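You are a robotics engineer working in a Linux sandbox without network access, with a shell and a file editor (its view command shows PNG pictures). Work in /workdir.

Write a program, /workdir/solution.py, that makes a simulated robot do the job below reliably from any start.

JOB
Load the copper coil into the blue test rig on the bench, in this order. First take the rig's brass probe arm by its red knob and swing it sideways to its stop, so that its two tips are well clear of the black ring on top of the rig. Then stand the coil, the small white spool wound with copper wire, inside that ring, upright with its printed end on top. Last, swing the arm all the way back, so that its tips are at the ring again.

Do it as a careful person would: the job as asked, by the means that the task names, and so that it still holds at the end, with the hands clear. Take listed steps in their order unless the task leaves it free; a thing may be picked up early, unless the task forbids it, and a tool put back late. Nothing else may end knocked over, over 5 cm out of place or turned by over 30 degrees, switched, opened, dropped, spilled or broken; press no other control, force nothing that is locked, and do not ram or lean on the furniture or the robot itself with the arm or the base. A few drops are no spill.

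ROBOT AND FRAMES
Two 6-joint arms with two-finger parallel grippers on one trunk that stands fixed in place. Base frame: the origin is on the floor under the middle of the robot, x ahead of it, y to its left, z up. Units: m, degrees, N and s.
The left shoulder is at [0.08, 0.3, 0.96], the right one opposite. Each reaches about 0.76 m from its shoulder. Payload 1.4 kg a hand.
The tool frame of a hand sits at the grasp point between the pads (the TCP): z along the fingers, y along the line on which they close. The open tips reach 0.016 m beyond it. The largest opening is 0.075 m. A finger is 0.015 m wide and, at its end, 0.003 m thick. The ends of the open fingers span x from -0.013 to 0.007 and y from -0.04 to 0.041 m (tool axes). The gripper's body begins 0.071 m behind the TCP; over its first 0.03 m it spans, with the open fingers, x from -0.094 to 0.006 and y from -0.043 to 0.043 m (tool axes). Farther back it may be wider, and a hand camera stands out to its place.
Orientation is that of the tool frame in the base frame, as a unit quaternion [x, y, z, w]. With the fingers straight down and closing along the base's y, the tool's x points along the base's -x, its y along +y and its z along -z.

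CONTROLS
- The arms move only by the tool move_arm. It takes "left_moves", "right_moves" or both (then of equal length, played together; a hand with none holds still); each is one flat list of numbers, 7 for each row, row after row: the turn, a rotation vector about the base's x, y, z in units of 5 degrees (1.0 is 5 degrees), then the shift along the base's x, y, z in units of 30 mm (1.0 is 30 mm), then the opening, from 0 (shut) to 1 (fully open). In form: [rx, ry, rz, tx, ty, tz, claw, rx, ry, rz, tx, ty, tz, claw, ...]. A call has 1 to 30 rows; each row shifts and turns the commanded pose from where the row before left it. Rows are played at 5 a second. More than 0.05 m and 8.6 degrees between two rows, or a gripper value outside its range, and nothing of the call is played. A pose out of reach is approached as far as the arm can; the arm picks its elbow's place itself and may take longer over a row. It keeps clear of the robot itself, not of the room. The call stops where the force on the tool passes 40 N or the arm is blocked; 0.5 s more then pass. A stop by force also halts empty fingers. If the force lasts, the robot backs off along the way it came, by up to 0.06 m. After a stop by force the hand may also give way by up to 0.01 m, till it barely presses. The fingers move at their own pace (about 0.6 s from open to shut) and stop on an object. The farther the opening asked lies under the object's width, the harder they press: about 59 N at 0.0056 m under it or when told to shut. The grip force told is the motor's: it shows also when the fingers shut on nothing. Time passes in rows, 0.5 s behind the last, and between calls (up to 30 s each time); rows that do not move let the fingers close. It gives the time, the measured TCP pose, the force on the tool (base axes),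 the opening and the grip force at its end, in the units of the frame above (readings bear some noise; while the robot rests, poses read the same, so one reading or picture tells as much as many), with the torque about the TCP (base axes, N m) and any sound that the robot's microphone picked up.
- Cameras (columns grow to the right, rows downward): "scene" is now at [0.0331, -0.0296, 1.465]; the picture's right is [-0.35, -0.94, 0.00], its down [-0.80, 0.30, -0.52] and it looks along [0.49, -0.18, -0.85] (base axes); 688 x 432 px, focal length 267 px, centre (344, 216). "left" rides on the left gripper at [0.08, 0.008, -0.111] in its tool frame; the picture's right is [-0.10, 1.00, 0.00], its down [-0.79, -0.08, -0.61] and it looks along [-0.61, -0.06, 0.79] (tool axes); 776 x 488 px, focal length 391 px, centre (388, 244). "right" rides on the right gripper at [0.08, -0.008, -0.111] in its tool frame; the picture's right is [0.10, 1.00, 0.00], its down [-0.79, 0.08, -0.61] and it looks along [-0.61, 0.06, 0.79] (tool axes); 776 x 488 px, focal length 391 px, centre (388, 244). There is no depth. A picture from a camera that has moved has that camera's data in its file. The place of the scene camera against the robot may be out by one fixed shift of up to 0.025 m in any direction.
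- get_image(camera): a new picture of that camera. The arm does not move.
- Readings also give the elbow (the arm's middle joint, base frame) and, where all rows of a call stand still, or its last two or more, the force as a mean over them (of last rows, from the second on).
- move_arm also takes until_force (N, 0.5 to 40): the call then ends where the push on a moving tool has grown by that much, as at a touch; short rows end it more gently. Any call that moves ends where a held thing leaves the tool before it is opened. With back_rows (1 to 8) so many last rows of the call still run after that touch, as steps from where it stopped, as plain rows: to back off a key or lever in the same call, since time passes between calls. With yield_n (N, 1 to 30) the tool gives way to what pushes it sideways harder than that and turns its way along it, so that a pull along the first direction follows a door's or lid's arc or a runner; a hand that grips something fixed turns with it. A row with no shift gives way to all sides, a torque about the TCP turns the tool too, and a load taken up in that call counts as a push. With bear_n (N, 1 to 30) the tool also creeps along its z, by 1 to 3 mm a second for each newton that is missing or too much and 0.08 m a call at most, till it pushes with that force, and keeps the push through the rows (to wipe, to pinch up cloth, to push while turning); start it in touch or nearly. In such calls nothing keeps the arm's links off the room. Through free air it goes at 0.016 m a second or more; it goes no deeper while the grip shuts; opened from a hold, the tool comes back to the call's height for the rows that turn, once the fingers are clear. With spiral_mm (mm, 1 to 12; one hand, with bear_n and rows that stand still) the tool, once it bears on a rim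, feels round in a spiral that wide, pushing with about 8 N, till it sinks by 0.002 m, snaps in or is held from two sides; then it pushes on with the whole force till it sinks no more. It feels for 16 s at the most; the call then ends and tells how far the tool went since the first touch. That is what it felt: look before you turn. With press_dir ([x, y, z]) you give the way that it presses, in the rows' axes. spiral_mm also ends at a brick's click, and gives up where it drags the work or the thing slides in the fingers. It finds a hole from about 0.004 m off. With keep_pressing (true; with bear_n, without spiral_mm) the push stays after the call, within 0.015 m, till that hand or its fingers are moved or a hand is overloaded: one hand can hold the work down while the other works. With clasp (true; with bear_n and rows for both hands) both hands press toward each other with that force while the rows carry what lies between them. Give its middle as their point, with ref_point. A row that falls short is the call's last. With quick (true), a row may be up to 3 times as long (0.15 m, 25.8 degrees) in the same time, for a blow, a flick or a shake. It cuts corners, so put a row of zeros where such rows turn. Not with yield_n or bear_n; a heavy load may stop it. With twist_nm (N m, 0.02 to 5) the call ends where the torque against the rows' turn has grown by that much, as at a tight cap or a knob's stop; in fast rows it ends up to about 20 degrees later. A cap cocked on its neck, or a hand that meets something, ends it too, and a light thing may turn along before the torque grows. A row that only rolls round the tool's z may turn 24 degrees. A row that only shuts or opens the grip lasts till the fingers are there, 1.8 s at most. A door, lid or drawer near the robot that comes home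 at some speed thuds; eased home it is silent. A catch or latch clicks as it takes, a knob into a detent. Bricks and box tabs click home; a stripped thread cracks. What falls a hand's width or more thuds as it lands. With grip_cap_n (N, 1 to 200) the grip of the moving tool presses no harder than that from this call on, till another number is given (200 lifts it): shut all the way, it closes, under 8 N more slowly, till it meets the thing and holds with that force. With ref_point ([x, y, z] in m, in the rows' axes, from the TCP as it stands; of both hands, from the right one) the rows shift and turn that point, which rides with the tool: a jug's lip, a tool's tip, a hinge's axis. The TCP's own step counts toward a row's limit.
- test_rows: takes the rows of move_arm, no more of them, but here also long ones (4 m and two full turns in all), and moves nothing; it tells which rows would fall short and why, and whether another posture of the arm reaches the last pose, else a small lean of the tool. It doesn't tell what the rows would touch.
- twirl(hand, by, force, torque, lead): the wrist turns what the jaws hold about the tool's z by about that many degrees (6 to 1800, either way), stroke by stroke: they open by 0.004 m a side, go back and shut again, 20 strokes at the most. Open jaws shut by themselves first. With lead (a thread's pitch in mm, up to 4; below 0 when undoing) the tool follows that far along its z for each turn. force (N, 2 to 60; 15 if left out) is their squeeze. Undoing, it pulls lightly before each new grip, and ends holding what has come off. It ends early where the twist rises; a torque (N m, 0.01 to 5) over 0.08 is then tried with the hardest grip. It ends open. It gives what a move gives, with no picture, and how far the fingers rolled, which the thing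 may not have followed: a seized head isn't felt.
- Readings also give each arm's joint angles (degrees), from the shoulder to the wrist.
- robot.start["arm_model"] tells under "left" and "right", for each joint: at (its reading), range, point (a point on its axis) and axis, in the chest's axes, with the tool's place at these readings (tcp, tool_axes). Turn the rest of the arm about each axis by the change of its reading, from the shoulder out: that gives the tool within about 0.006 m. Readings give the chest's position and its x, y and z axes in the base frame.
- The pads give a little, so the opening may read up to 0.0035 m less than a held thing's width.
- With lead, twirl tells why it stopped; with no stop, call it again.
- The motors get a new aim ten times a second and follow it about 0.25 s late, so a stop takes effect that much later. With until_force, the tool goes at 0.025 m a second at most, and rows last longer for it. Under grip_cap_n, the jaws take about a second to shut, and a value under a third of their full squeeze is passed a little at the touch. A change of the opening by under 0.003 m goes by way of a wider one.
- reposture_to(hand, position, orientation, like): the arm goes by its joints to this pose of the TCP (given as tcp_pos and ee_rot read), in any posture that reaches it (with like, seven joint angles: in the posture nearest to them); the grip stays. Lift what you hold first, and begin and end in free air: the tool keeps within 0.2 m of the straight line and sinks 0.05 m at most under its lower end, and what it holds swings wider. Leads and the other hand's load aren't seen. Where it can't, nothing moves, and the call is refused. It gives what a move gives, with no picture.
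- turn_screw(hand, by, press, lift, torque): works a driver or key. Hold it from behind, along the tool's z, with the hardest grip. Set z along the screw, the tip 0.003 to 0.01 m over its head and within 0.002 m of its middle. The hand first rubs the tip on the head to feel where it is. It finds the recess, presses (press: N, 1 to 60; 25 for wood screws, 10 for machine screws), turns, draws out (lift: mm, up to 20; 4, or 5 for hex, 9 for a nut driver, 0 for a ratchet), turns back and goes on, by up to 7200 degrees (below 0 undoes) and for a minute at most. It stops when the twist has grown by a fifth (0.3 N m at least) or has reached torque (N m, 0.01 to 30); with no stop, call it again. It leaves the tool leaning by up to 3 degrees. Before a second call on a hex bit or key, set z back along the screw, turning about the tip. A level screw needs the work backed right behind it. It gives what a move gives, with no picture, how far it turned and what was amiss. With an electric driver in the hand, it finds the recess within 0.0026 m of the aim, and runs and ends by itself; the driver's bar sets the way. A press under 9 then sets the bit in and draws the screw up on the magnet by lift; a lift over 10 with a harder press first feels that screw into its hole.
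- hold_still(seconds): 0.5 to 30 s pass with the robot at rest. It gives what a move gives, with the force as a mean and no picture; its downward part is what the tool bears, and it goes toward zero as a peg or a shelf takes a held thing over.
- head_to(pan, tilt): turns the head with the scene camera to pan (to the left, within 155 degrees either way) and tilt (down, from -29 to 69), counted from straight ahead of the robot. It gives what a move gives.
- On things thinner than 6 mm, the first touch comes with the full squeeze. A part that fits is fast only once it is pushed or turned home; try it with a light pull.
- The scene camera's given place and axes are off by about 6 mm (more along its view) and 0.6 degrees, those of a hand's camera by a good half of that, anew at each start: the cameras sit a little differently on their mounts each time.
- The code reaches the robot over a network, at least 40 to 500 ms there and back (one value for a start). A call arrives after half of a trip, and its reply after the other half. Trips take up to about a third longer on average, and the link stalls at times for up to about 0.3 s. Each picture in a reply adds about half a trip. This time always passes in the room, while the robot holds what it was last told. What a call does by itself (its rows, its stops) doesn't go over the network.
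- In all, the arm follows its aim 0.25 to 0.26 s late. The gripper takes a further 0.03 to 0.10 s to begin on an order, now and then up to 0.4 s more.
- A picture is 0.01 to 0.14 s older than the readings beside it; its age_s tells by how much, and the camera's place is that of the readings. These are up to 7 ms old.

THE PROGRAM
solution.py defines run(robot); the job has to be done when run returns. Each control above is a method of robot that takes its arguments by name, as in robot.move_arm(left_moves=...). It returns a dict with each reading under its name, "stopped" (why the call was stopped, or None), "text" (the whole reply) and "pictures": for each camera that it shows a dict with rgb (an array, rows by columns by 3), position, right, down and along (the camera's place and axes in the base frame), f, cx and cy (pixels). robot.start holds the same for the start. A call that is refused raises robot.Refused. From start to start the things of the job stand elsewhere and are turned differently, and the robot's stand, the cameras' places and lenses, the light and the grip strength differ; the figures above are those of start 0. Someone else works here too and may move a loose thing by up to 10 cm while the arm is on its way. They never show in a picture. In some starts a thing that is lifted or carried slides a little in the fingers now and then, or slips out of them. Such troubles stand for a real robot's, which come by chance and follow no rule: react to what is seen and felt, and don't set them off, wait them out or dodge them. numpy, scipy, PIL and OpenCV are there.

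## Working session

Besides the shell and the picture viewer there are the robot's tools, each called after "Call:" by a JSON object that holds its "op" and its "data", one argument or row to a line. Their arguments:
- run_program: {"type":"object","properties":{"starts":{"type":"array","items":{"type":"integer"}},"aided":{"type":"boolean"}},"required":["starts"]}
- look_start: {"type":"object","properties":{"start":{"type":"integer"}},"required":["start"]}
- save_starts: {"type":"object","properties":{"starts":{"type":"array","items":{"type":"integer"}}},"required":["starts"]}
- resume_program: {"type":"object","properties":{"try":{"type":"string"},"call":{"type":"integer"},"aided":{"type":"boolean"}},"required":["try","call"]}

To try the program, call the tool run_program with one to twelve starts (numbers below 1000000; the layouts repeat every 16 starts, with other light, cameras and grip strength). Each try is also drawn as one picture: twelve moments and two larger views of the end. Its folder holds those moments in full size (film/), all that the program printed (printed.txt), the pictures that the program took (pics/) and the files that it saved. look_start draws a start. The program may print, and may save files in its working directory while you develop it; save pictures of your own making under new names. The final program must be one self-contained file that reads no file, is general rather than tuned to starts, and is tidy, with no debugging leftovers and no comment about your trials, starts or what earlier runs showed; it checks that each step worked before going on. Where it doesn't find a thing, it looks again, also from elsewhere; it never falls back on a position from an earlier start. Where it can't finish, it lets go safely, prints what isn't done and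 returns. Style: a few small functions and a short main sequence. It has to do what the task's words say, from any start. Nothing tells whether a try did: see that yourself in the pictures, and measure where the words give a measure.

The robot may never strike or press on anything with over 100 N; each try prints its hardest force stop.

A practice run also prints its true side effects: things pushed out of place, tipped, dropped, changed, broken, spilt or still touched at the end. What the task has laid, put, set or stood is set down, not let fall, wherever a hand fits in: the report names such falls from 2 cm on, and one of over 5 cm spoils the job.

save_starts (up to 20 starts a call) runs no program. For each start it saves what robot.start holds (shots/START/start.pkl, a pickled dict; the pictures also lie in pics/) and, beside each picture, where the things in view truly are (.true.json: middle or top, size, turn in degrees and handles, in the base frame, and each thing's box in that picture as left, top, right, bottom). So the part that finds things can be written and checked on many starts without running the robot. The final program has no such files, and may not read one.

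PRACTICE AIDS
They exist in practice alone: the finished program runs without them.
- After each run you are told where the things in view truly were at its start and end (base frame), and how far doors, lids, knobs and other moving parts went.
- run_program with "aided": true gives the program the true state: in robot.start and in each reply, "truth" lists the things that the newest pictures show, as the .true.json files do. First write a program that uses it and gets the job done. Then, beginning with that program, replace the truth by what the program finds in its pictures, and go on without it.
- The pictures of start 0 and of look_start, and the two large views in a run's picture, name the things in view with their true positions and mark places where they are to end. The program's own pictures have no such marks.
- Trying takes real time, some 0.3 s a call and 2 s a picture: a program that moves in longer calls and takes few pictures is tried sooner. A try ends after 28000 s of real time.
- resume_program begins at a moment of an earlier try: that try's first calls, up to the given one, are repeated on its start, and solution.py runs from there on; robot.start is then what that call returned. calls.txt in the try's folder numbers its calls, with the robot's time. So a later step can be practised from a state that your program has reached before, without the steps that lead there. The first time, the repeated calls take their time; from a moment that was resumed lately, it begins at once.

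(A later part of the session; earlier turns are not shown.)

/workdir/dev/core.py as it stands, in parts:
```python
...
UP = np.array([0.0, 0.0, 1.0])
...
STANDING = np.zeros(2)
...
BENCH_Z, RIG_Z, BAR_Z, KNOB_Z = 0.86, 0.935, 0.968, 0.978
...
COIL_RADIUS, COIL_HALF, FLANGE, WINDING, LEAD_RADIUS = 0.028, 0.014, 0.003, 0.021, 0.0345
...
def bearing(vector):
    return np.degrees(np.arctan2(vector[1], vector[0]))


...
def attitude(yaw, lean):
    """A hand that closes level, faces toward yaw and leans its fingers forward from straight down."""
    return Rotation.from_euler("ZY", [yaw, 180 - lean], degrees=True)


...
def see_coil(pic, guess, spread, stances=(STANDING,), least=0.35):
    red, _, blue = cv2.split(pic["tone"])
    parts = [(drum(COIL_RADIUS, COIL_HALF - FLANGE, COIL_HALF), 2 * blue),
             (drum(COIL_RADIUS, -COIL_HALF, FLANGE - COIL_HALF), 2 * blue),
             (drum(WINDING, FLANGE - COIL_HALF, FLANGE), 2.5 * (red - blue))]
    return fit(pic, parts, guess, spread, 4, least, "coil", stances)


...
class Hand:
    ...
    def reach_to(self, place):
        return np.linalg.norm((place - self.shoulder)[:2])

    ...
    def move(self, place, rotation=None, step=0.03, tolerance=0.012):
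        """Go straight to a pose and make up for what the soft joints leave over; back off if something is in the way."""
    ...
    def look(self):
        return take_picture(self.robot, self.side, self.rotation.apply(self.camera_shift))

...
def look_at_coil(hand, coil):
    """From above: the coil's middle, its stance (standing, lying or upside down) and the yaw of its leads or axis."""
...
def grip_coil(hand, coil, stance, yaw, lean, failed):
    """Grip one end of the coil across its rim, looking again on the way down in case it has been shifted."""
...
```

```bash
cd /workdir; cat -n dev/core.py | sed -n 1,300p
```

```text
     1	"""Load the copper coil into the test rig: swing the probe arm clear, stand the coil in the ring, swing it back.
     2	
     3	The scene camera finds things roughly. The hand cameras then fit each thing's outline and guide the last
     4	centimetres, since the arms' readings are off by some millimetres and degrees. Units: m, degrees, N.
     5	"""
     6	import cv2
     7	import numpy as np
     8	from scipy.spatial import ConvexHull, KDTree
     9	from scipy.spatial.transform import Rotation
    10	
    11	UP = np.array([0.0, 0.0, 1.0])
    12	STILL = np.zeros(3)
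    13	STANDING = np.zeros(2)
    14	CELL = 0.002
    15	
    16	# The bench, the rig and the coil. Places on the rig count from the middle of the ring's floor.
    17	BENCH_Z, RIG_Z, BAR_Z, KNOB_Z = 0.86, 0.935, 0.968, 0.978
    18	RIG_CORNERS = np.array([[-0.12, -0.13], [0.12, 0.1]])
    19	RIG_CONTROLS = np.array([[-140, -60, -40], [-140, -80, -40], [-146, -103, -50], [-146, -117, -50]]) / 1000
    20	RING_INNER, RING_OUTER, RING_HEIGHT = 0.046, 0.058, 0.012
    21	KNOB_HALF, KNOB_TO_PIVOT, ARM_TRAVEL = np.array([0.01, 0.01, 0.012]), 0.1, 60.0
    22	COIL_RADIUS, COIL_HALF, FLANGE, WINDING, LEAD_RADIUS = 0.028, 0.014, 0.003, 0.021, 0.0345
    23	
    24	# One side of the open hand, in tool axes: the end of a finger, and the points that stand out farthest.
    25	FINGER_END = np.array([[6, 37.5, 14], [6, 39.5, 13.5], [-5, 37.5, 15], [-27, 37.5, -9], [6, 44, -13]]) / 1000
    26	HAND_EDGE = np.array([[6, 40, 14], [-5, 40, 15], [-27, 43, -9], [-45, 46, -28], [6, 46, -9], [6, 54, -30],
    27	                      [6, 62, -50], [92, 15, -100], [92, 15, -125]]) / 1000
    28	MAX_OPENING = 0.075
    29	
    30	
    31	class Trouble(Exception):
    32	    """A step did not work out."""
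    33	
    34	
    35	# ---------------------------------------------------------------- geometry
    36	
    37	def ahead(yaw):
    38	    return np.array([np.cos(np.radians(yaw)), np.sin(np.radians(yaw)), 0.0])
    39	
    40	
    41	def bearing(vector):
    42	    return np.degrees(np.arctan2(vector[1], vector[0]))
    43	
    44	
    45	def turned(yaw):
    46	    return Rotation.from_euler("z", yaw, degrees=True)
    47	
    48	
    49	def attitude(yaw, lean):
    50	    """A hand that closes level, faces toward yaw and leans its fingers forward from straight down."""
    51	    return Rotation.from_euler("ZY", [yaw, 180 - lean], degrees=True)
    52	
    53	
    54	def within(places, centre, radius):
    55	    return np.linalg.norm((places - centre)[..., :2], axis=-1) < radius
    56	
    57	
    58	def drum(radius, low, high):
    59	    return np.array([radius * ahead(yaw) + z * UP for z in (low, high) for yaw in np.arange(0, 360, 7.5)])
    60	
    61	
    62	def bevelled_block(half, bevel):
    63	    signs = np.array([[x, y, z] for x in (-1, 1) for y in (-1, 1) for z in (-1, 1)])
    64	    return np.vstack([signs * (half - bevel * (1 - axis)) for axis in np.eye(3)])
    65	
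    66	
    67	# ---------------------------------------------------------------- pictures
    68	
    69	def take_picture(robot, camera, shift):
    70	    """A picture whose camera's place is corrected by shift, with its log brightness per colour as tone."""
    71	    pic = robot.get_image(camera=camera)["pictures"][camera]
    72	    rgb = cv2.GaussianBlur(pic["rgb"].astype(np.float32) / 255, (0, 0), 0.7)
    73	    return dict(pic, position=pic["position"] + shift, smooth=rgb, tone=np.log(rgb + 0.08))
    74	
    75	
    76	def project(pic, points):
    77	    seen = (points - pic["position"]) @ np.array([pic["right"], pic["down"], pic["along"]]).T
    78	    pixels = pic["f"] * seen[..., :2] / np.maximum(seen[..., 2:], 1e-3) + [pic["cx"] - 0.5, pic["cy"] - 0.5]
    79	    return pixels.astype(np.float32)
    80	
    81	
    82	def sample(image, pixels):
    83	    return cv2.remap(image, pixels, None, cv2.INTER_LINEAR, borderMode=cv2.BORDER_REPLICATE)
    84	
    85	
    86	def ramp(x, low, high):
    87	    return np.clip((x - low) / (high - low), 0, 1)
    88	
    89	
    90	# ---------------------------------------------------------------- the hand cameras
    91	
    92	def outline(pic, solid, count=60):
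    93	    """Evenly spaced points on the outline of a convex solid, and their outward normals in the picture."""
    94	    pixels = project(pic, solid)
    95	    start = ConvexHull(pixels).vertices
    96	    end = np.roll(start, -1)
    97	    edges = pixels[end] - pixels[start]
    98	    lengths = np.linalg.norm(edges, axis=1)
    99	    at = np.interp(np.linspace(0, lengths.sum(), count, endpoint=False),
   100	                   np.r_[0, lengths.cumsum()], np.arange(len(start) + 1))
   101	    i, part = at.astype(int), (at % 1)[:, None]
   102	    normals = (edges / lengths[:, None])[i, ::-1] * np.float32([1, -1])
   103	    return solid[start[i]] * (1 - part) + solid[end[i]] * part, normals
   104	
   105	
   106	def tilts(poses):
   107	    return Rotation.from_rotvec(poses[..., 3:] @ np.eye(3)[:2])
   108	
   109	
   110	def match(pic, parts, poses, gap):
   111	    """For each pose (x, y, z and two tilts), how clearly each part's image drops across that part's outline."""
   112	    first, turns, score = tilts(poses[0]), tilts(poses).as_matrix().transpose(0, 2, 1), 0
   113	    for solid, image in parts:
   114	        points, normals = outline(pic, first.apply(solid) + poses[0, :3])
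   115	        pixels = project(pic, first.inv().apply(points - poses[0, :3]) @ turns + poses[:, None, :3])
   116	        image = cv2.GaussianBlur(image, (0, 0), gap / 2)
   117	        drop = sample(image, pixels - gap * normals) - sample(image, pixels + gap * normals)
   118	        score += np.tanh(np.maximum(drop, 0)).mean(axis=1) / len(parts)
   119	    return score
   120	
   121	
   122	def search(pic, parts, middle, scale, first_gap):
   123	    """The best score and pose near middle, by a random search that narrows round its best poses."""
   124	    rng = np.random.default_rng(0)
   125	    poses = np.vstack([middle, rng.normal(middle, scale, (8000, 5))])
   126	    for gap in np.geomspace(first_gap, 1.5, 14).tolist():
   127	        score = match(pic, parts, poses, gap) - 0.005 * (((poses - middle) / scale) ** 2).sum(axis=1)
   128	        best = poses[np.argsort(-score)[:40]]
   129	        ray = best[0, :3] - pic["position"]
   130	        noise = rng.normal(0, 0.6 * gap / pic["f"], (800, 6))
   131	        steps = np.c_[noise[:, :3] * np.linalg.norm(ray) + 4 * noise[:, 5:] * ray, 40 * scale[3:] * noise[:, 3:5]]
   132	        poses = np.vstack([best, np.tile(best, (20, 1)) + steps])
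   133	    return score.max(), best[:10].mean(axis=0)
   134	
   135	
   136	def fit(pic, parts, guess, spread, tilt, least, name, stances=(STANDING,)):
   137	    """The place and tilt of a thing, given about how far it may be off guess and tilted from one of its stances."""
   138	    scale = np.r_[[spread] * 3, [np.radians(tilt)] * 2]
   139	    fits = [search(pic, parts, np.r_[guess, stance], scale, gap) for stance in stances for gap in (9, 4)]
   140	    score, pose = max(fits, key=lambda found: found[0])
   141	    if score < least:
   142	        raise Trouble(f"the hand camera does not see the {name}")
   143	    return pose[:3], tilts(pose)
   144	
   145	
   146	def see_knob(pic, guess, yaw, spread):
   147	    red, green, _ = cv2.split(pic["tone"])
   148	    parts = [(turned(yaw).apply(bevelled_block(KNOB_HALF, 0.003)), 2 * (red - green))]
   149	    return fit(pic, parts, guess, spread, 0.5, 0.45, "knob")[0]
   150	
   151	
   152	def lying(yaw):
   153	    """The stance of a coil on its side, with one end facing back against yaw."""
   154	    return np.pi / 2 * ahead(yaw - 90)[:2]
   155	
   156	
   157	def see_coil(pic, guess, spread, stances=(STANDING,), least=0.35):
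   158	    red, _, blue = cv2.split(pic["tone"])
   159	    parts = [(drum(COIL_RADIUS, COIL_HALF - FLANGE, COIL_HALF), 2 * blue),
   160	             (drum(COIL_RADIUS, -COIL_HALF, FLANGE - COIL_HALF), 2 * blue),
   161	             (drum(WINDING, FLANGE - COIL_HALF, FLANGE), 2.5 * (red - blue))]
   162	    return fit(pic, parts, guess, spread, 4, least, "coil", stances)
   163	
   164	
   165	def see_winding(pic, guess, spread):
   166	    """The coil seen from the side, where its ends are edge-on and only the copper between them stands out."""
   167	    red, _, blue = cv2.split(pic["tone"])
   168	    inner, toward = COIL_HALF - FLANGE, bearing(pic["position"] - guess)
   169	    brim = [COIL_RADIUS * ahead(toward + side) + inner * UP for side in (-40, 40)]
   170	    parts = [(np.vstack([drum(WINDING, -inner, -inner), brim]), 1.5 * (red - 2 * blue))]
   171	    return fit(pic, parts, guess, spread, 6, 0.55, "coil's winding")
   172	
   173	
   174	def see_ring(pic, guess, spread):
   175	    blue = 4 * pic["tone"][..., 2]
   176	    parts = [(drum(RING_OUTER, 0, RING_HEIGHT), -blue),
   177	             (drum(RING_INNER, RING_HEIGHT, RING_HEIGHT), blue), (drum(RING_INNER, 0, 0), blue)]
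   178	    return fit(pic, parts, guess, spread, 3, 0.3, "ring")
   179	
   180	
   181	def see_print(pic, coil, tilt):
   182	    """A vector toward the print on the coil's upper end, the longer the clearer the print is."""
   183	    sides = np.array([ahead(yaw) for yaw in range(0, 360, 3)])
   184	    top = sides[:, None] * np.arange(0.011, 0.0235, 0.0005)[:, None] + COIL_HALF * UP
   185	    tone = sample(pic["tone"][..., 1], project(pic, coil + top @ tilt.as_matrix().T))
   186	    return np.abs(tone - cv2.medianBlur(tone, 5)).mean(axis=1) @ sides / len(sides)
   187	
   188	
   189	def see_leads(pic, coil, tilt):
   190	    """The yaw of the two thin wires that stand up beside a coil that is upside down."""
   191	    sides = np.array([ahead(yaw) for yaw in range(360)])
   192	    wires = LEAD_RADIUS * sides[:, None] + np.linspace(0, 0.011, 12)[:, None] * UP
   193	    tone = pic["tone"][..., 1]
   194	    thin = np.minimum(np.abs(tone - cv2.medianBlur(tone, 5)), 0.1)
   195	    score = sample(thin, project(pic, coil + wires @ tilt.as_matrix().T)).mean(axis=1)
   196	    return int(np.argmax(score[:180] + score[180:]))
   197	
   198	
   199	# ---------------------------------------------------------------- the scene camera
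   200	
   201	def colours(pic):
   202	    """Maps from 0 to 1 of the rig's blue, the knob's red, brass and copper, with the palest parts taken as grey."""
   203	    palest = pic["smooth"].min(axis=2)
   204	    grey = np.median(pic["smooth"][palest > np.percentile(palest, 80)], axis=0)
   205	    rgb = pic["smooth"] * (grey.mean() / grey)
   206	    r, g, b = cv2.split(rgb / (rgb.max(axis=2, keepdims=True) + 0.1))
   207	    return dict(blue=ramp(b - r, 0.08, 0.22), red=ramp(r - g - 1.7 * np.maximum(g - b, 0), 0.1, 0.45),
   208	                brass=ramp(g - b, 0.1, 0.3) * ramp(r - g, -0.06, 0),
   209	                copper=ramp(r - g, 0.12, 0.25) * ramp(g - b, 0.03, 0.1) * ramp(r - g - 0.8 * (g - b), 0, 0.1))
   210	
   211	
   212	def plan_view(pic, image, z):
   213	    """A grid of places on the level z, and the image as seen there from straight above."""
   214	    x, y = np.meshgrid(np.arange(0.15, 0.85, CELL), np.arange(-0.6, 0.6, CELL), indexing="ij")
   215	    places = np.dstack([x, y, np.full_like(x, z)])
   216	    return places, sample(image, project(pic, places))
   217	
   218	
   219	def band(view, inner, outer):
   220	    """The mean of a plan view between two radii round each place."""
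   221	    steps = np.arange(-40, 41) * CELL
   222	    radius = np.hypot(steps, steps[:, None])
   223	    kernel = ((radius >= inner) & (radius <= outer)).astype(np.float32)
   224	    return cv2.filter2D(view, -1, kernel / kernel.sum())
   225	
   226	
   227	def peak(places, score, least, name):
   228	    if score.max() < least:
   229	        raise Trouble(f"the scene camera does not see the {name}")
   230	    return places.reshape(-1, 3)[score.argmax()]
   231	
   232	
   233	class Scene:
   234	    """What the head camera sees. shift is what a hand camera has shown its places to be off by."""
   235	
   236	    def __init__(self, robot):
   237	        self.robot, self.shift, self.rig_yaw = robot, np.zeros(3), 0.0
   238	        self.pic = self.ring = None
   239	
   240	    def survey(self, find):
   241	        """Take a picture and return what find makes of it; the head turns elsewhere until the things are seen."""
   242	        for pan, tilt in ((0, 52), (15, 45), (-15, 60)):
   243	            self.robot.head_to(pan=pan, tilt=tilt)
   244	            pic = take_picture(self.robot, "scene", self.shift)
   245	            self.pic = dict(pic, **colours(pic))
   246	            try:
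   247	                self.ring = self.find_ring()
   248	                return find()
   249	            except Trouble as trouble:
   250	                failure = trouble
   251	        raise failure
   252	
   253	    def on_rig(self, places, margin=0.0):
   254	        local = ((places - self.ring) @ turned(self.rig_yaw).as_matrix())[..., :2]
   255	        return ((local > RIG_CORNERS[0] - margin) & (local < RIG_CORNERS[1] + margin)).all(axis=-1)
   256	
   257	    def find_ring(self):
   258	        """The middle of the ring's floor: a dark band with blue inside and outside."""
   259	        places, tone = plan_view(self.pic, self.pic["tone"][..., 2], RIG_Z + 0.005)
   260	        _, blue = plan_view(self.pic, self.pic["blue"], RIG_Z + 0.005)
   261	        contrast = np.minimum(band(tone, 0.03, 0.038), band(tone, 0.066, 0.072)) - band(tone, 0.047, 0.056)
   262	        return peak(places, contrast * band(blue, 0.066, 0.072), 0.25, "ring") - 0.005 * UP
   263	
   264	    def find_arm(self):
   265	        """The red knob, and the yaw of the brass bar from the knob toward the tips."""
   266	        places, red = plan_view(self.pic, self.pic["red"], KNOB_Z)
   267	        _, brass = plan_view(self.pic, self.pic["brass"], KNOB_Z)
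   268	        score = band(red, 0, 0.012) * (band(brass, 0.02, 0.04) > 0.02) * within(places, self.ring, 0.25)
   269	        knob = peak(places, score, 0.4, "knob")
   270	        rays = np.array([ahead(yaw) for yaw in range(-60, 120)])[:, None] * np.arange(0.02, 0.22, CELL)[:, None]
   271	        score = sample(self.pic["brass"], project(self.pic, knob - (KNOB_Z - BAR_Z) * UP + rays)).mean(axis=1)
   272	        yaw = bearing(peak(rays[:, -1], score, 0.2, "probe arm"))
   273	        places, brass = plan_view(self.pic, self.pic["brass"], BAR_Z)
   274	        along, across = (places - knob) @ ahead(yaw), (places - knob) @ ahead(yaw + 90)
   275	        bar = (brass > 0.2) & (abs(along - 0.12) < 0.1) & (abs(across) < 0.014)
   276	        return knob, yaw + np.degrees(np.polyfit(along[bar], across[bar], 1)[0])
   277	
   278	    def find_coil(self):
   279	        """The coil, on the bench or on the rig: a lone white disc or, if it lies on its side, a patch of copper."""
   280	        levels = []
   281	        for floor in (BENCH_Z, RIG_Z):
   282	            places, pale = plan_view(self.pic, self.pic["tone"].min(axis=2), floor + 2 * COIL_HALF)
   283	            white = ramp(pale - np.median(pale[within(places, self.ring, 0.25)]), 0.35, 0.65)
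   284	            _, copper = plan_view(self.pic, self.pic["copper"], floor + 2 * COIL_HALF)
   285	            disc = band(white, 0.008, 0.026) - 2 * band(white, 0.036, 0.046)
   286	            patch = band(copper, 0, 0.015) - 3 * band(copper, 0.03, 0.045)
   287	            possible = (self.on_rig(places) == (floor == RIG_Z)) & within(places, self.ring, 0.42)
   288	            levels.append((places, np.maximum(disc, 1.2 * patch) * possible))
   289	        places, scores = map(np.array, zip(*levels))
   290	        return peak(places, scores, 0.55, "coil") - COIL_HALF * UP
   291	
   292	    def clutter(self, coil):
   293	        """Points, counted from the coil, that the rig fills or other things on the same surface may fill."""
   294	        floor = coil[2] - COIL_HALF
   295	        places, tone = plan_view(self.pic, self.pic["tone"], floor)
   296	        rig, heights = self.on_rig(places), np.arange(0.01, 0.075, 0.01)[:, None, None]
   297	        surface = rig if floor > BENCH_Z + 0.01 else within(places, self.ring, 0.28) & ~rig
   298	        bare = np.abs(tone - np.median(tone[surface], axis=0)).max(axis=2) < 0.4
   299	        hidden = places[~bare & (bare.mean(axis=1, keepdims=True) > 0.3) & within(places, coil, 0.2)]
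   300	        rays = hidden + heights * (self.pic["position"] - hidden) / (self.pic["position"][2] - floor)
```

```bash
cd /workdir; cat -n dev/core.py | sed -n 300,620p; cat dev/wrap.py dev/prelude.py
```

```text
   300	        rays = hidden + heights * (self.pic["position"] - hidden) / (self.pic["position"][2] - floor)
   301	        known = within(rays[:3], coil, 0.042).any(axis=0) | self.on_rig(rays, 0.02).any(axis=0)
   302	        body = places[rig & within(places, coil, 0.2)] * [1, 1, 0] + (BENCH_Z + heights) * UP
   303	        controls = self.ring + turned(self.rig_yaw).apply(RIG_CONTROLS)
   304	        return np.vstack([*rays[:, ~known], *body, controls]) - coil
   305	
   306	
   307	# ---------------------------------------------------------------- the hands
   308	
   309	class Hand:
   310	    def __init__(self, robot, side):
   311	        self.robot, self.side, self.reading = robot, side, robot.start
   312	        self.opening, self.camera_shift = 1.0, np.zeros(3)
   313	        self.shoulder = np.add(robot.start["chest position"], robot.start["arm_model"][side]["point"][0])
   314	
   315	    @property
   316	    def position(self):
   317	        return np.array(self.reading[self.side + "_tcp_pos"])
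   318	
   319	    @property
   320	    def rotation(self):
   321	        return Rotation.from_quat(self.reading[self.side + "_ee_rot"])
   322	
   323	    def holds(self, width, slack=0.002):
   324	        return self.opening == 0 and -0.005 < self.reading[self.side + "_grip_width"] - width < slack
   325	
   326	    def reach_to(self, place):
   327	        return np.linalg.norm((place - self.shoulder)[:2])
   328	
   329	    def play(self, turn, shift, count, **options):
   330	        """Turn (a rotation vector) and shift the hand in so many even rows."""
   331	        row = [*(turn / (5 * count)), *(shift / (0.03 * count)), self.opening]
   332	        self.reading = self.robot.move_arm(**{self.side + "_moves": [float(x) for x in row] * count}, **options)
   333	        if self.reading["stopped"]:
   334	            raise Trouble(f"the {self.side} hand was stopped: {self.reading['stopped']}")
   335	
   336	    def move(self, place, rotation=None, step=0.03, tolerance=0.012):
   337	        """Go straight to a pose and make up for what the soft joints leave over; back off if something is in the way."""
   338	        rotation = rotation or self.rotation
   339	        for correction in range(4):
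   340	            shift, turn = place - self.position, (rotation * self.rotation.inv()).as_rotvec(degrees=True)
   341	            count = int(np.clip(np.ceil(max(np.linalg.norm(shift), np.linalg.norm(turn) / 200) / step), 1, 30))
   342	            self.play(turn, shift, count)
   343	            miss = np.linalg.norm(place - self.position)
   344	            if miss < tolerance:
   345	                return
   346	            if correction and miss > tolerance + 0.008:
   347	                self.play(-turn, -shift, count)
   348	                raise Trouble(f"the {self.side} hand does not get to its place")
   349	
   350	    def grip(self, opening, force=30):
   351	        self.opening = opening / MAX_OPENING
   352	        self.play(STILL, STILL, 2, grip_cap_n=force)
   353	
   354	    def look(self):
   355	        return take_picture(self.robot, self.side, self.rotation.apply(self.camera_shift))
   356	
   357	    def park(self):
   358	        """Rise clear of the bench, then wait beside it with open fingers, out of the scene camera's view."""
   359	        yaw = bearing(self.rotation.apply([0, 1, 0])) - 90
   360	        lean = np.degrees(np.arcsin(self.rotation.apply(UP) @ ahead(yaw)))
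   361	        rise = max(1.03 - self.position[2], 0)
   362	        self.move(self.position + rise * (UP - 0.2 * ahead(yaw)), attitude(yaw, max(lean, 15)), tolerance=0.1)
   363	        self.opening = 1.0
   364	        self.move(np.array([0.33, 1.2 * self.shoulder[1], 1.12]), attitude(0, 50), tolerance=0.02)
   365	
   366	    def calibrate(self):
   367	        """Find where the camera sits on this hand, from its picture of the open fingers against the wall."""
   368	        self.park()
   369	        pic = self.look()
   370	        parts = [(self.rotation.apply(FINGER_END * [1, side, 1]), -1.5 * pic["tone"][..., 1]) for side in (-1, 1)]
   371	        seen, _ = fit(pic, parts, self.position, 0.004, 0.2, 0.2, "fingers")
   372	        self.camera_shift += self.rotation.inv().apply(self.position - seen)
   373	
   374	
   375	# ---------------------------------------------------------------- the probe arm
   376	
   377	def take_knob(hand, knob, yaw):
   378	    rotation = attitude(yaw, 45)
   379	    hand.move(knob - 0.04 * ahead(yaw) + 0.065 * UP, rotation)
   380	    knob = see_knob(hand.look(), knob, yaw, 0.018)
   381	    hand.move(knob - 0.01 * ahead(yaw) + 0.038 * UP, rotation, tolerance=0.006)
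   382	    for _ in range(3):
   383	        knob = see_knob(hand.look(), knob, yaw, 0.006)
   384	        if np.linalg.norm(knob - hand.position) < 0.005:
   385	            break
   386	        hand.move(knob, rotation, step=0.012, tolerance=0.003)
   387	    hand.grip(0, force=15)
   388	    if not hand.holds(2 * KNOB_HALF[1], slack=0.005):
   389	        raise Trouble("the fingers missed the knob")
   390	
   391	
   392	def swing_arm(hand, scene, goal, way):
   393	    """Swing the probe arm by its knob, to the left (way 1) or right (-1), against its stop at the yaw goal."""
   394	    knob, yaw = scene.survey(scene.find_arm)
   395	    try:
   396	        take_knob(hand, knob, yaw)
   397	        scene.shift += (hand.position - knob) * [1, 1, 0]
   398	        pivot = KNOB_TO_PIVOT * ahead(yaw)
   399	        hand.play((goal - yaw) * UP, STILL, int(abs(goal - yaw) / 3) + 1, ref_point=pivot.tolist())
   400	        before, onward = hand.position, ahead(goal - 90 * way)
   401	        hand.play(STILL, 0.012 * onward, 4)
   402	        at_stop = (hand.position - before) @ onward < 0.008
   403	        hand.play(STILL, -0.01 * onward, 2)
   404	    finally:
   405	        hand.grip(MAX_OPENING)
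   406	        hand.park()
   407	    _, yaw = scene.survey(scene.find_arm)
   408	    if not at_stop or abs(goal - yaw) > 2.5:
   409	        raise Trouble("the probe arm is not at its stop")
   410	
   411	
   412	# ---------------------------------------------------------------- the coil
   413	
   414	def look_at_coil(hand, coil):
   415	    """From above: the coil's middle, its stance (standing, lying or upside down) and the yaw of its leads or axis."""
   416	    view = coil - 0.03 * ahead(0) + 0.11 * UP
   417	    hand.move(view + 0.04 * UP, attitude(0, 30))
   418	    hand.move(view, attitude(0, 25))
   419	    pic = hand.look()
   420	    coil, tilt = see_coil(pic, coil, 0.015, [STANDING, *map(lying, range(-80, 81, 20))], least=0.27)
   421	    axis, ink = tilt.apply(UP), see_print(pic, coil, tilt)
   422	    if axis[2] < 0.5:
   423	        return coil, "lying", bearing(axis)
   424	    if np.linalg.norm(ink) < 0.0015:
   425	        return coil, "upside down", see_leads(pic, coil, tilt)
   426	    return coil, "upright", bearing(ink) + 84
   427	
   428	
   429	def grasp_offset(yaw):
   430	    return 0.006 * UP - 0.003 * ahead(yaw)
   431	
   432	
   433	def grasp_yaw(hand, coil, clutter, leads, widest, lean, failed):
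   434	    """A yaw within reach that keeps the hand off other things and closes between 45 and widest degrees off the leads."""
   435	    others, edge = KDTree(clutter), np.vstack([HAND_EDGE, HAND_EDGE * [1, -1, 1]])
   436	    straight, freedom = bearing(coil - hand.shoulder), np.clip(300 * (0.72 - hand.reach_to(coil)), 10, 75)
   437	
   438	    def cost(yaw):
   439	        gaps, _ = others.query(grasp_offset(yaw) + attitude(yaw, lean).apply(edge))
   440	        crowding = (ramp(gaps, 0.025, 0.004) ** 3).sum()
   441	        off = abs((yaw - leads) % 180 - 90)
   442	        on_leads = ramp(off, 45, 25) ** 3 + 3 * ramp(off, 28, 20) + ramp(off, widest, widest + 15)
   443	        return crowding + on_leads + sum(ramp(abs(yaw - bad), 25, 0) for bad in failed) + 1e-4 * (yaw - straight / 3) ** 2
   444	
   445	    return min(np.arange(max(straight - freedom, -60), min(straight + freedom, 60), 2), key=cost)
   446	
   447	
   448	def grip_coil(hand, coil, stance, yaw, lean, failed):
   449	    """Grip one end of the coil across its rim, looking again on the way down in case it has been shifted."""
   450	    rotation, standing = attitude(yaw, lean), stance != "lying"
   451	    offset = grasp_offset(yaw) if standing else -COIL_HALF * ahead(yaw)
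   452	    for height, leeway in ((0.052, 0.025), (0.037, 0.012), (0.024, 0.008)):
   453	        hand.move(coil + offset + height * UP, rotation, step=0.35 * height, tolerance=0.13 * height)
   454	        before = coil
   455	        if standing:
   456	            coil, _ = (see_coil if height > 0.03 else see_winding)(hand.look(), coil, leeway / 2)
   457	        else:
   458	            coil, _ = see_coil(hand.look(), coil, leeway / 2, [lying(yaw)], least=0.15)
   459	        if np.linalg.norm(coil - before) > leeway:
   460	            raise Trouble("the coil has moved")
   461	    failed.append(yaw)
   462	    hand.move(coil + offset, rotation, step=0.012, tolerance=0.0025)
   463	    hand.grip(0, force=35)
   464	    if not hand.holds(2 * COIL_RADIUS, slack=0.002 if standing else 0.015):
   465	        raise Trouble("the fingers missed the coil")
   466	    failed.clear()
   467	
   468	
   469	def set_down_turned(hand, scene):
   470	    """Set the held coil on the free bench in front of the rig, with the hand now leaning back instead of forward."""
   471	    spot = scene.ring + turned(scene.rig_yaw).apply([-0.205, 0.09, BENCH_Z + 0.033 - RIG_Z])
   472	    yaw = scene.rig_yaw + 55
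   473	    hand.move(hand.position + 0.045 * UP - 0.015 * ahead(scene.rig_yaw), step=0.02)
   474	    hand.move(np.r_[spot[:2], hand.position[2]], attitude(yaw, 15), step=0.02)
   475	    hand.move(spot + 0.025 * UP, attitude(yaw, -35), step=0.02)
   476	    hand.move(spot, attitude(yaw, -35), step=0.008, tolerance=0.008)
   477	
   478	
   479	def turn_coil(hand, scene, rough, failed):
   480	    """Give a fallen coil a quarter turn: from upside down onto its side, or from its side onto its far end."""
   481	    try:
   482	        coil, stance, yaw = look_at_coil(hand, rough)
   483	        if stance == "lying":
   484	            first = bearing(coil - hand.shoulder) - 70
   485	            grip_coil(hand, coil, stance, first + (yaw - first) % 180, 25, failed)
   486	        elif stance == "upside down":
   487	            yaw = grasp_yaw(hand, coil, scene.clutter(rough), yaw, 45, 45, failed)
   488	            grip_coil(hand, coil, stance, yaw, 45, failed)
   489	        if stance != "upright":
   490	            set_down_turned(hand, scene)
   491	    finally:
   492	        hand.grip(0.068)
   493	        hand.park()
   494	
   495	
   496	def lower_into_ring(hand, ring, yaw, rotation):
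   497	    """Line the held coil up with the ring, both seen in the same picture, and set it down."""
   498	    for height, spread in ((0.028, 0.012), (0.018, 0.006), (0.001, 0.006)):
   499	        if not hand.holds(2 * COIL_RADIUS):
   500	            raise Trouble("the coil has left the fingers")
   501	        pic = hand.look()
   502	        coil, _ = see_winding(pic, hand.position - grasp_offset(yaw), 0.006)
   503	        ring, tilt = see_ring(pic, ring, spread)
   504	        goal = ring + tilt.apply((COIL_HALF + height) * UP)
   505	        hand.move(hand.position + goal - coil, rotation, step=0.01, tolerance=0.003)
   506	    hand.play(STILL, -0.005 * UP, 2)
   507	
   508	
   509	def place_coil(hand, scene, lean):
   510	    """Carry the held coil in over the rig's front and into the ring; if that fails, take it back the same way."""
   511	    yaw = np.clip(bearing(scene.ring - hand.shoulder), scene.rig_yaw - 30, scene.rig_yaw + 15)
   512	    rotation, over_ring = attitude(yaw, lean), scene.ring + 0.06 * UP
   513	    route = [(np.r_[hand.position[:2], over_ring[2]] - 0.015 * ahead(scene.rig_yaw), hand.rotation),
   514	             (over_ring - 0.16 * ahead(min(yaw, scene.rig_yaw)), rotation),
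   515	             (over_ring - 0.06 * ahead(yaw), rotation)]
   516	    way_back = [(hand.position, hand.rotation)]
   517	    try:
   518	        for pose in route:
   519	            hand.move(*pose, step=0.02)
   520	            way_back.insert(0, pose)
   521	        way_back.insert(0, (over_ring, rotation))
   522	        lower_into_ring(hand, scene.ring, yaw, rotation)
   523	    except Trouble:
   524	        for pose in way_back if hand.holds(2 * COIL_RADIUS) else []:
   525	            hand.move(*pose, step=0.02, tolerance=0.005)
   526	        raise
   527	
   528	
   529	def load_coil(hands, scene, failed):
   530	    rough = scene.survey(scene.find_coil)
   531	    hand = min(hands, key=lambda h: max(h.reach_to(scene.ring), h.reach_to(rough) + 0.05) - 0.01 * (h.side == "left"))
   532	    lean = max(45, 50 + 200 * (hand.reach_to(scene.ring) - 0.618))
   533	    try:
   534	        coil, stance, leads = look_at_coil(hand, rough)
   535	        if stance == "upright":
   536	            yaw = grasp_yaw(hand, coil, scene.clutter(rough), leads, 90, lean, failed)
   537	            grip_coil(hand, coil, stance, yaw, lean, failed)
   538	            place_coil(hand, scene, lean)
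   539	    finally:
   540	        hand.grip(0.068)
   541	        hand.park()
   542	    if stance != "upright":
   543	        turn_coil(hands[0], scene, rough, failed)
   544	        raise Trouble(f"the coil was {stance}")
   545	    if np.linalg.norm(scene.survey(scene.find_coil) - scene.ring - COIL_HALF * UP) > 0.016:
   546	        raise Trouble("the coil is not in the ring")
   547	
   548	
   549	# ---------------------------------------------------------------- the job
   550	
   551	def attempt(step, *arguments, tries=12):
   552	    for left in reversed(range(tries)):
   553	        try:
   554	            return step(*arguments)
   555	        except Trouble as trouble:
   556	            if not left:
   557	                raise
   558	            print(f"Trying again: {trouble}.")
   559	
   560	
   561	def run(robot):
   562	    hands = _, right = Hand(robot, "left"), Hand(robot, "right")
   563	    scene = Scene(robot)
   564	    to_do = ["swing the probe arm clear", "stand the coil in the ring", "swing the probe arm back"]
   565	    try:
   566	        for hand in hands:
   567	            attempt(hand.calibrate)
   568	        _, shut = scene.survey(scene.find_arm)
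   569	        scene.rig_yaw = shut - ARM_TRAVEL
   570	        attempt(swing_arm, right, scene, scene.rig_yaw, -1)
   571	        to_do.pop(0)
   572	        attempt(load_coil, hands, scene, [])
   573	        to_do.pop(0)
   574	        attempt(swing_arm, right, scene, shut, 1)
   575	    except (Trouble, robot.Refused) as trouble:
   576	        print(f"Gave up: {trouble}. Not done: {', '.join(to_do)}.")


# ================= development logging only =================
import pickle as _pk, traceback as _tb, builtins as _bi
_L=open('dev.txt','w'); _FITS=[]; _T={}
def _log(*a): _bi.print(*a,file=_L); _L.flush()
def print(*a):
    _log('PRINT',*a)
    if not str(a[0]).isupper(): _bi.print(*a)
def _r(v,k=1000): return np.round(np.array(v)*k).astype(int).tolist()
def _tr():
    c=_T.get('inductor coil'); a=_T.get('driver test rig contact arm')
    return (f" | {_r(c['centre'])} t{c.get('tilt')} y{c.get('yaw')}" if c else '')+(f" a{a['now']:.0f}" if a else '')
class _R:
    def __init__(s,r): s.r=r; s.start=r.start; s.Refused=r.Refused; s.n=0
    def __getattr__(s,name):
        def call(**k):
            out=getattr(s.r,name)(**k); s.n+=1
            for t in out.get('truth',[]): _T[t['name']]=t
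            if name=='move_arm':
                h='left' if 'left_moves' in k else 'right'; R=Rotation.from_quat(out[h+'_ee_rot']); z=R.apply([0,0,1]); y=R.apply([0,1,0])
                ex=[l for l in out['text'].split('\n') if not l.startswith(('time','left_','right_','chest','head pan')) and 'joints allow' not in l]
                _log(f"{s.n} t={out['time']} {h[0]} n={len(k[h+'_moves'])//7} p={_r(out[h+'_tcp_pos'])} yaw={np.degrees(np.arctan2(-y[0],y[1])):.0f} lean={np.degrees(np.arcsin(z[0]*y[1]-z[1]*y[0])):.0f} F={_r(out[h+'_ft_force'],1)} w={out[h+'_grip_width']}"+_tr(),*ex)
            _T['n']=s.n
            return out
        return call
_fit=fit; _search=search; _S=[0]
def search(*a):
    s=_search(*a); _S[0]=max(_S[0],s[0]); return s
def fit(pic,parts,guess,spread,tilt,least,name,*a,**k):
    _S[0]=-9
    c,R=_fit(pic,parts,guess,spread,tilt,-1,name,*a,**k)
    _log(f"   FIT {name} #{len(_FITS)} at={_r(c)} d={_r(c-guess)} tilt={_r(R.as_rotvec(degrees=True)[:2],1)} score={_S[0]:.2f}"+_tr())
    _FITS.append(dict(name=name,pic={k:pic[k] for k in('position','right','down','along','f','cx','cy')},jpg=cv2.imencode('.png',pic['rgb'])[1],solids=[p[0] for p in parts],guess=guess,spread=spread,c=c,rv=R.as_rotvec(),score=_S[0],call=_T.get('n'),truth=dict(_T)))
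    if _S[0]<least: raise Trouble(f"the hand camera does not see the {name}")
    return c,R
_peak=peak
def peak(places,score,least,name):
    p=places.reshape(-1,3)[score.argmax()]; sec=np.where(within(places,p,.06),-9,score).max()
    _log(f"   PEAK {name} at={_r(p)} score={score.max():.2f} second={sec:.2f}"+_tr())
    return _peak(places,score,least,name)
_fa=Scene.find_arm
def _fa2(s):
    o=_fa(s); _log(f"   ARMYAW {o[1]:.1f}"); return o
Scene.find_arm=_fa2
_lk=look_at_coil
def look_at_coil(*a):
    o=_lk(*a); _log('   LOOK',o[1],round(float(o[2])),_tr()); return o
_sp=see_print
def see_print(*a):
    o=_sp(*a); _log(f'   INK {np.linalg.norm(o):.4f}'); return o
_run=run
def run(robot):
    try: _run(_R(robot))
    except Exception: _log(_tb.format_exc()); raise
    finally: _pk.dump(_FITS,open('fits.pkl','wb'))


# ================= dev prelude: put the coil into awkward states =================
_load=load_coil; _first=[1]; _fc=Scene.find_coil
MODE='@MODE@'
def _fc2(s):
    t=np.array(_T['inductor coil']['centre'])
    _FITS.append(dict(name='scene',pic={k:s.pic[k] for k in('position','right','down','along','f','cx','cy')},jpg=cv2.imencode('.png',s.pic['rgb'])[1],ring=s.ring,truth=dict(_T),c=t,rv=np.zeros(3),solids=[],score=0))
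    return _fc(s)
Scene.find_coil=_fc2
def _shift(hand,scene,rng):
    rough=scene.survey(scene.find_coil)
    try:
        coil,stance,yaw=look_at_coil(hand,rough)
        if stance!='lying': return
        first = bearing(coil - hand.shoulder) - 70
        grip_coil(hand, coil, stance, first + (yaw - first) % 180, 25, [])
        z=hand.position[2]; p=np.r_[scene.ring[:2]+[rng.uniform(-.22,-.17),rng.uniform(-.1,.12)],z]; R=attitude(rng.uniform(-110,20),25)
        hand.move(hand.position+.04*UP); hand.move(p+.04*UP,R); hand.move(p,R,tolerance=.004)
    finally:
        hand.grip(0.068); hand.park()
def load_coil(hands,scene,failed):
    hand=hands[0]; rng=np.random.default_rng(int(1e4*hands[1].robot.start['left_tcp_pos'][2]+1e4*scene.ring[1]))
    if _first:
        rough=scene.survey(scene.find_coil)
        try:
            coil,stance,leads=look_at_coil(hand,rough)
            yaw=grasp_yaw(hand,coil,scene.clutter(rough),leads,45 if MODE=='lie' else 90,45,failed)
            grip_coil(hand,coil,stance,yaw,45,failed); _first.clear()
            if MODE=='lie': set_down_turned(hand,scene)
            else:
                hand.move(np.r_[hand.position[:2],.995]-.015*ahead(0)); R=attitude(-20,45)
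                hand.move(scene.ring+.06*UP-.16*ahead(-20),R); hand.move(scene.ring+.06*UP-rng.uniform(.02,.12)*ahead(-20),R,tolerance=.004)
        finally:
            hand.grip(0.068); hand.park()
        if MODE=='lie': _shift(hand,scene,rng)
    _load(hands,scene,failed)
```

```bash
cd /workdir; cp dev/core.py dev/core_v3.py; python - <<'E'
s=open('dev/core.py').read()
old=s[s.index("def look_at_coil"):s.index("    axis, ink = tilt.apply(UP)")]
new='''def look_at_coil(hand, coil):
    """From above: the coil's middle, its stance (upright, lying or upside down) and the yaw of its leads or axis."""
    yaw = bearing(coil - hand.shoulder) / 2
    rotation = attitude(yaw, hand.least_lean(coil))
    for distance in (0.15, 0.112):
        hand.move(coil - rotation.apply([0.02, 0, distance]), rotation)
    pic = hand.look()
    coil, tilt = see_coil(pic, coil, 0.015, [STANDING, *map(lying, yaw + np.arange(-80, 81, 20))], least=0.27)
'''
s=s.replace(old,new)
s=s.replace('''    def play(self, turn''','''    def least_lean(self, place):
        """The farther and higher a place is, the more the fingers have to lean forward to point at it."""
        return np.clip(25 + 140 * (self.reach_to(place) - 0.49) + 80 * (place[2] - BENCH_Z - COIL_HALF), 25, 52)

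    def play(self, turn''')
s=s.replace("grip_coil(hand, coil, stance, first + (yaw - first) % 180, 25, failed)","grip_coil(hand, coil, stance, first + (yaw - first) % 180, hand.least_lean(coil), failed)")
open('dev/core.py','w').write(s)
E
cat dev/core.py dev/wrap.py dev/prelude.py | sed 's/@MODE@/rig/' > solution.py; cat dev/brief.py; sed -n 1,60p dev/t18.py
```

```text
import sys,re,glob
for d in sorted(glob.glob(f'/workdir/runs/{sys.argv[1]}')):
    print('==',d.split('/')[-1]); out=[]; last=None
    for l in open(d+'/dev.txt'):
        l=l.rstrip()
        if 'LOOK' in l or 'PRINT' in l: out.append('\n'+re.sub(r'\s+',' ',l)[:110])
        elif 'FIT coil' in l: out.append(' f'+re.search(r'#\d+',l)[0]+':'+re.search(r'score=(\S+)',l)[1])
        elif ' w=' in l:
            w=float(re.search(r' w=(\S+)',l)[1])
            if w<.066 and (last is None or last>.066 or abs(w-last)>.003): out.append(' GRIP'+re.search(r' yaw=\S+ lean=\S+',l)[0]+f' w={w}'+l[l.index('|'):][:34])
            if w>.066 and last is not None and last<.066: out.append(' REL'+l[l.index('|'):][:34])
            if 'out of reach' in l and w<.066: out.append(' (short)')
            last=w
    print(''.join(out))
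import sys; sys.path.insert(0,'/workdir/dev')
from kin import *
from multiprocessing import Pool
def f(a):
    x,y,z=a; b=np.degrees(np.arctan2(y-.3,x-.06)); D=np.hypot(x-.06,y-.3); s=f'{x:.2f} {y:5.2f} {z:.3f} D={D:.2f} b={b:.0f}:'
    for k in (.5,1):
        yaw=k*b
        for h in (.112,.15):
            L=next((l for l in range(15,62,3) if ik('left',np.array([x,y,z])-ori(yaw,l)@[.02,0,h],ori(yaw,l))[1]<1e-3),None); s+=f'  k{k}/h{h}:{L}'
    for d in (0,40):
        L=next((l for l in range(15,62,3) if ik('left',np.array([x,y,z+.066]),ori(b+d,l))[1]<1e-3),None); s+=f'  lying{d}:{L}'
    return s
J=[(x,y,.874) for x,y in ((.45,0),(.33,-.1),(.45,-.1),(.39,-.15),(.45,-.2))]+[(x,y,.949) for x,y in ((.45,.15),(.5,.04),(.55,0),(.6,.1),(.6,0),(.66,0),(.6,-.05))]
with Pool(2) as P:
    for s in P.map(f,J): print(s)
```

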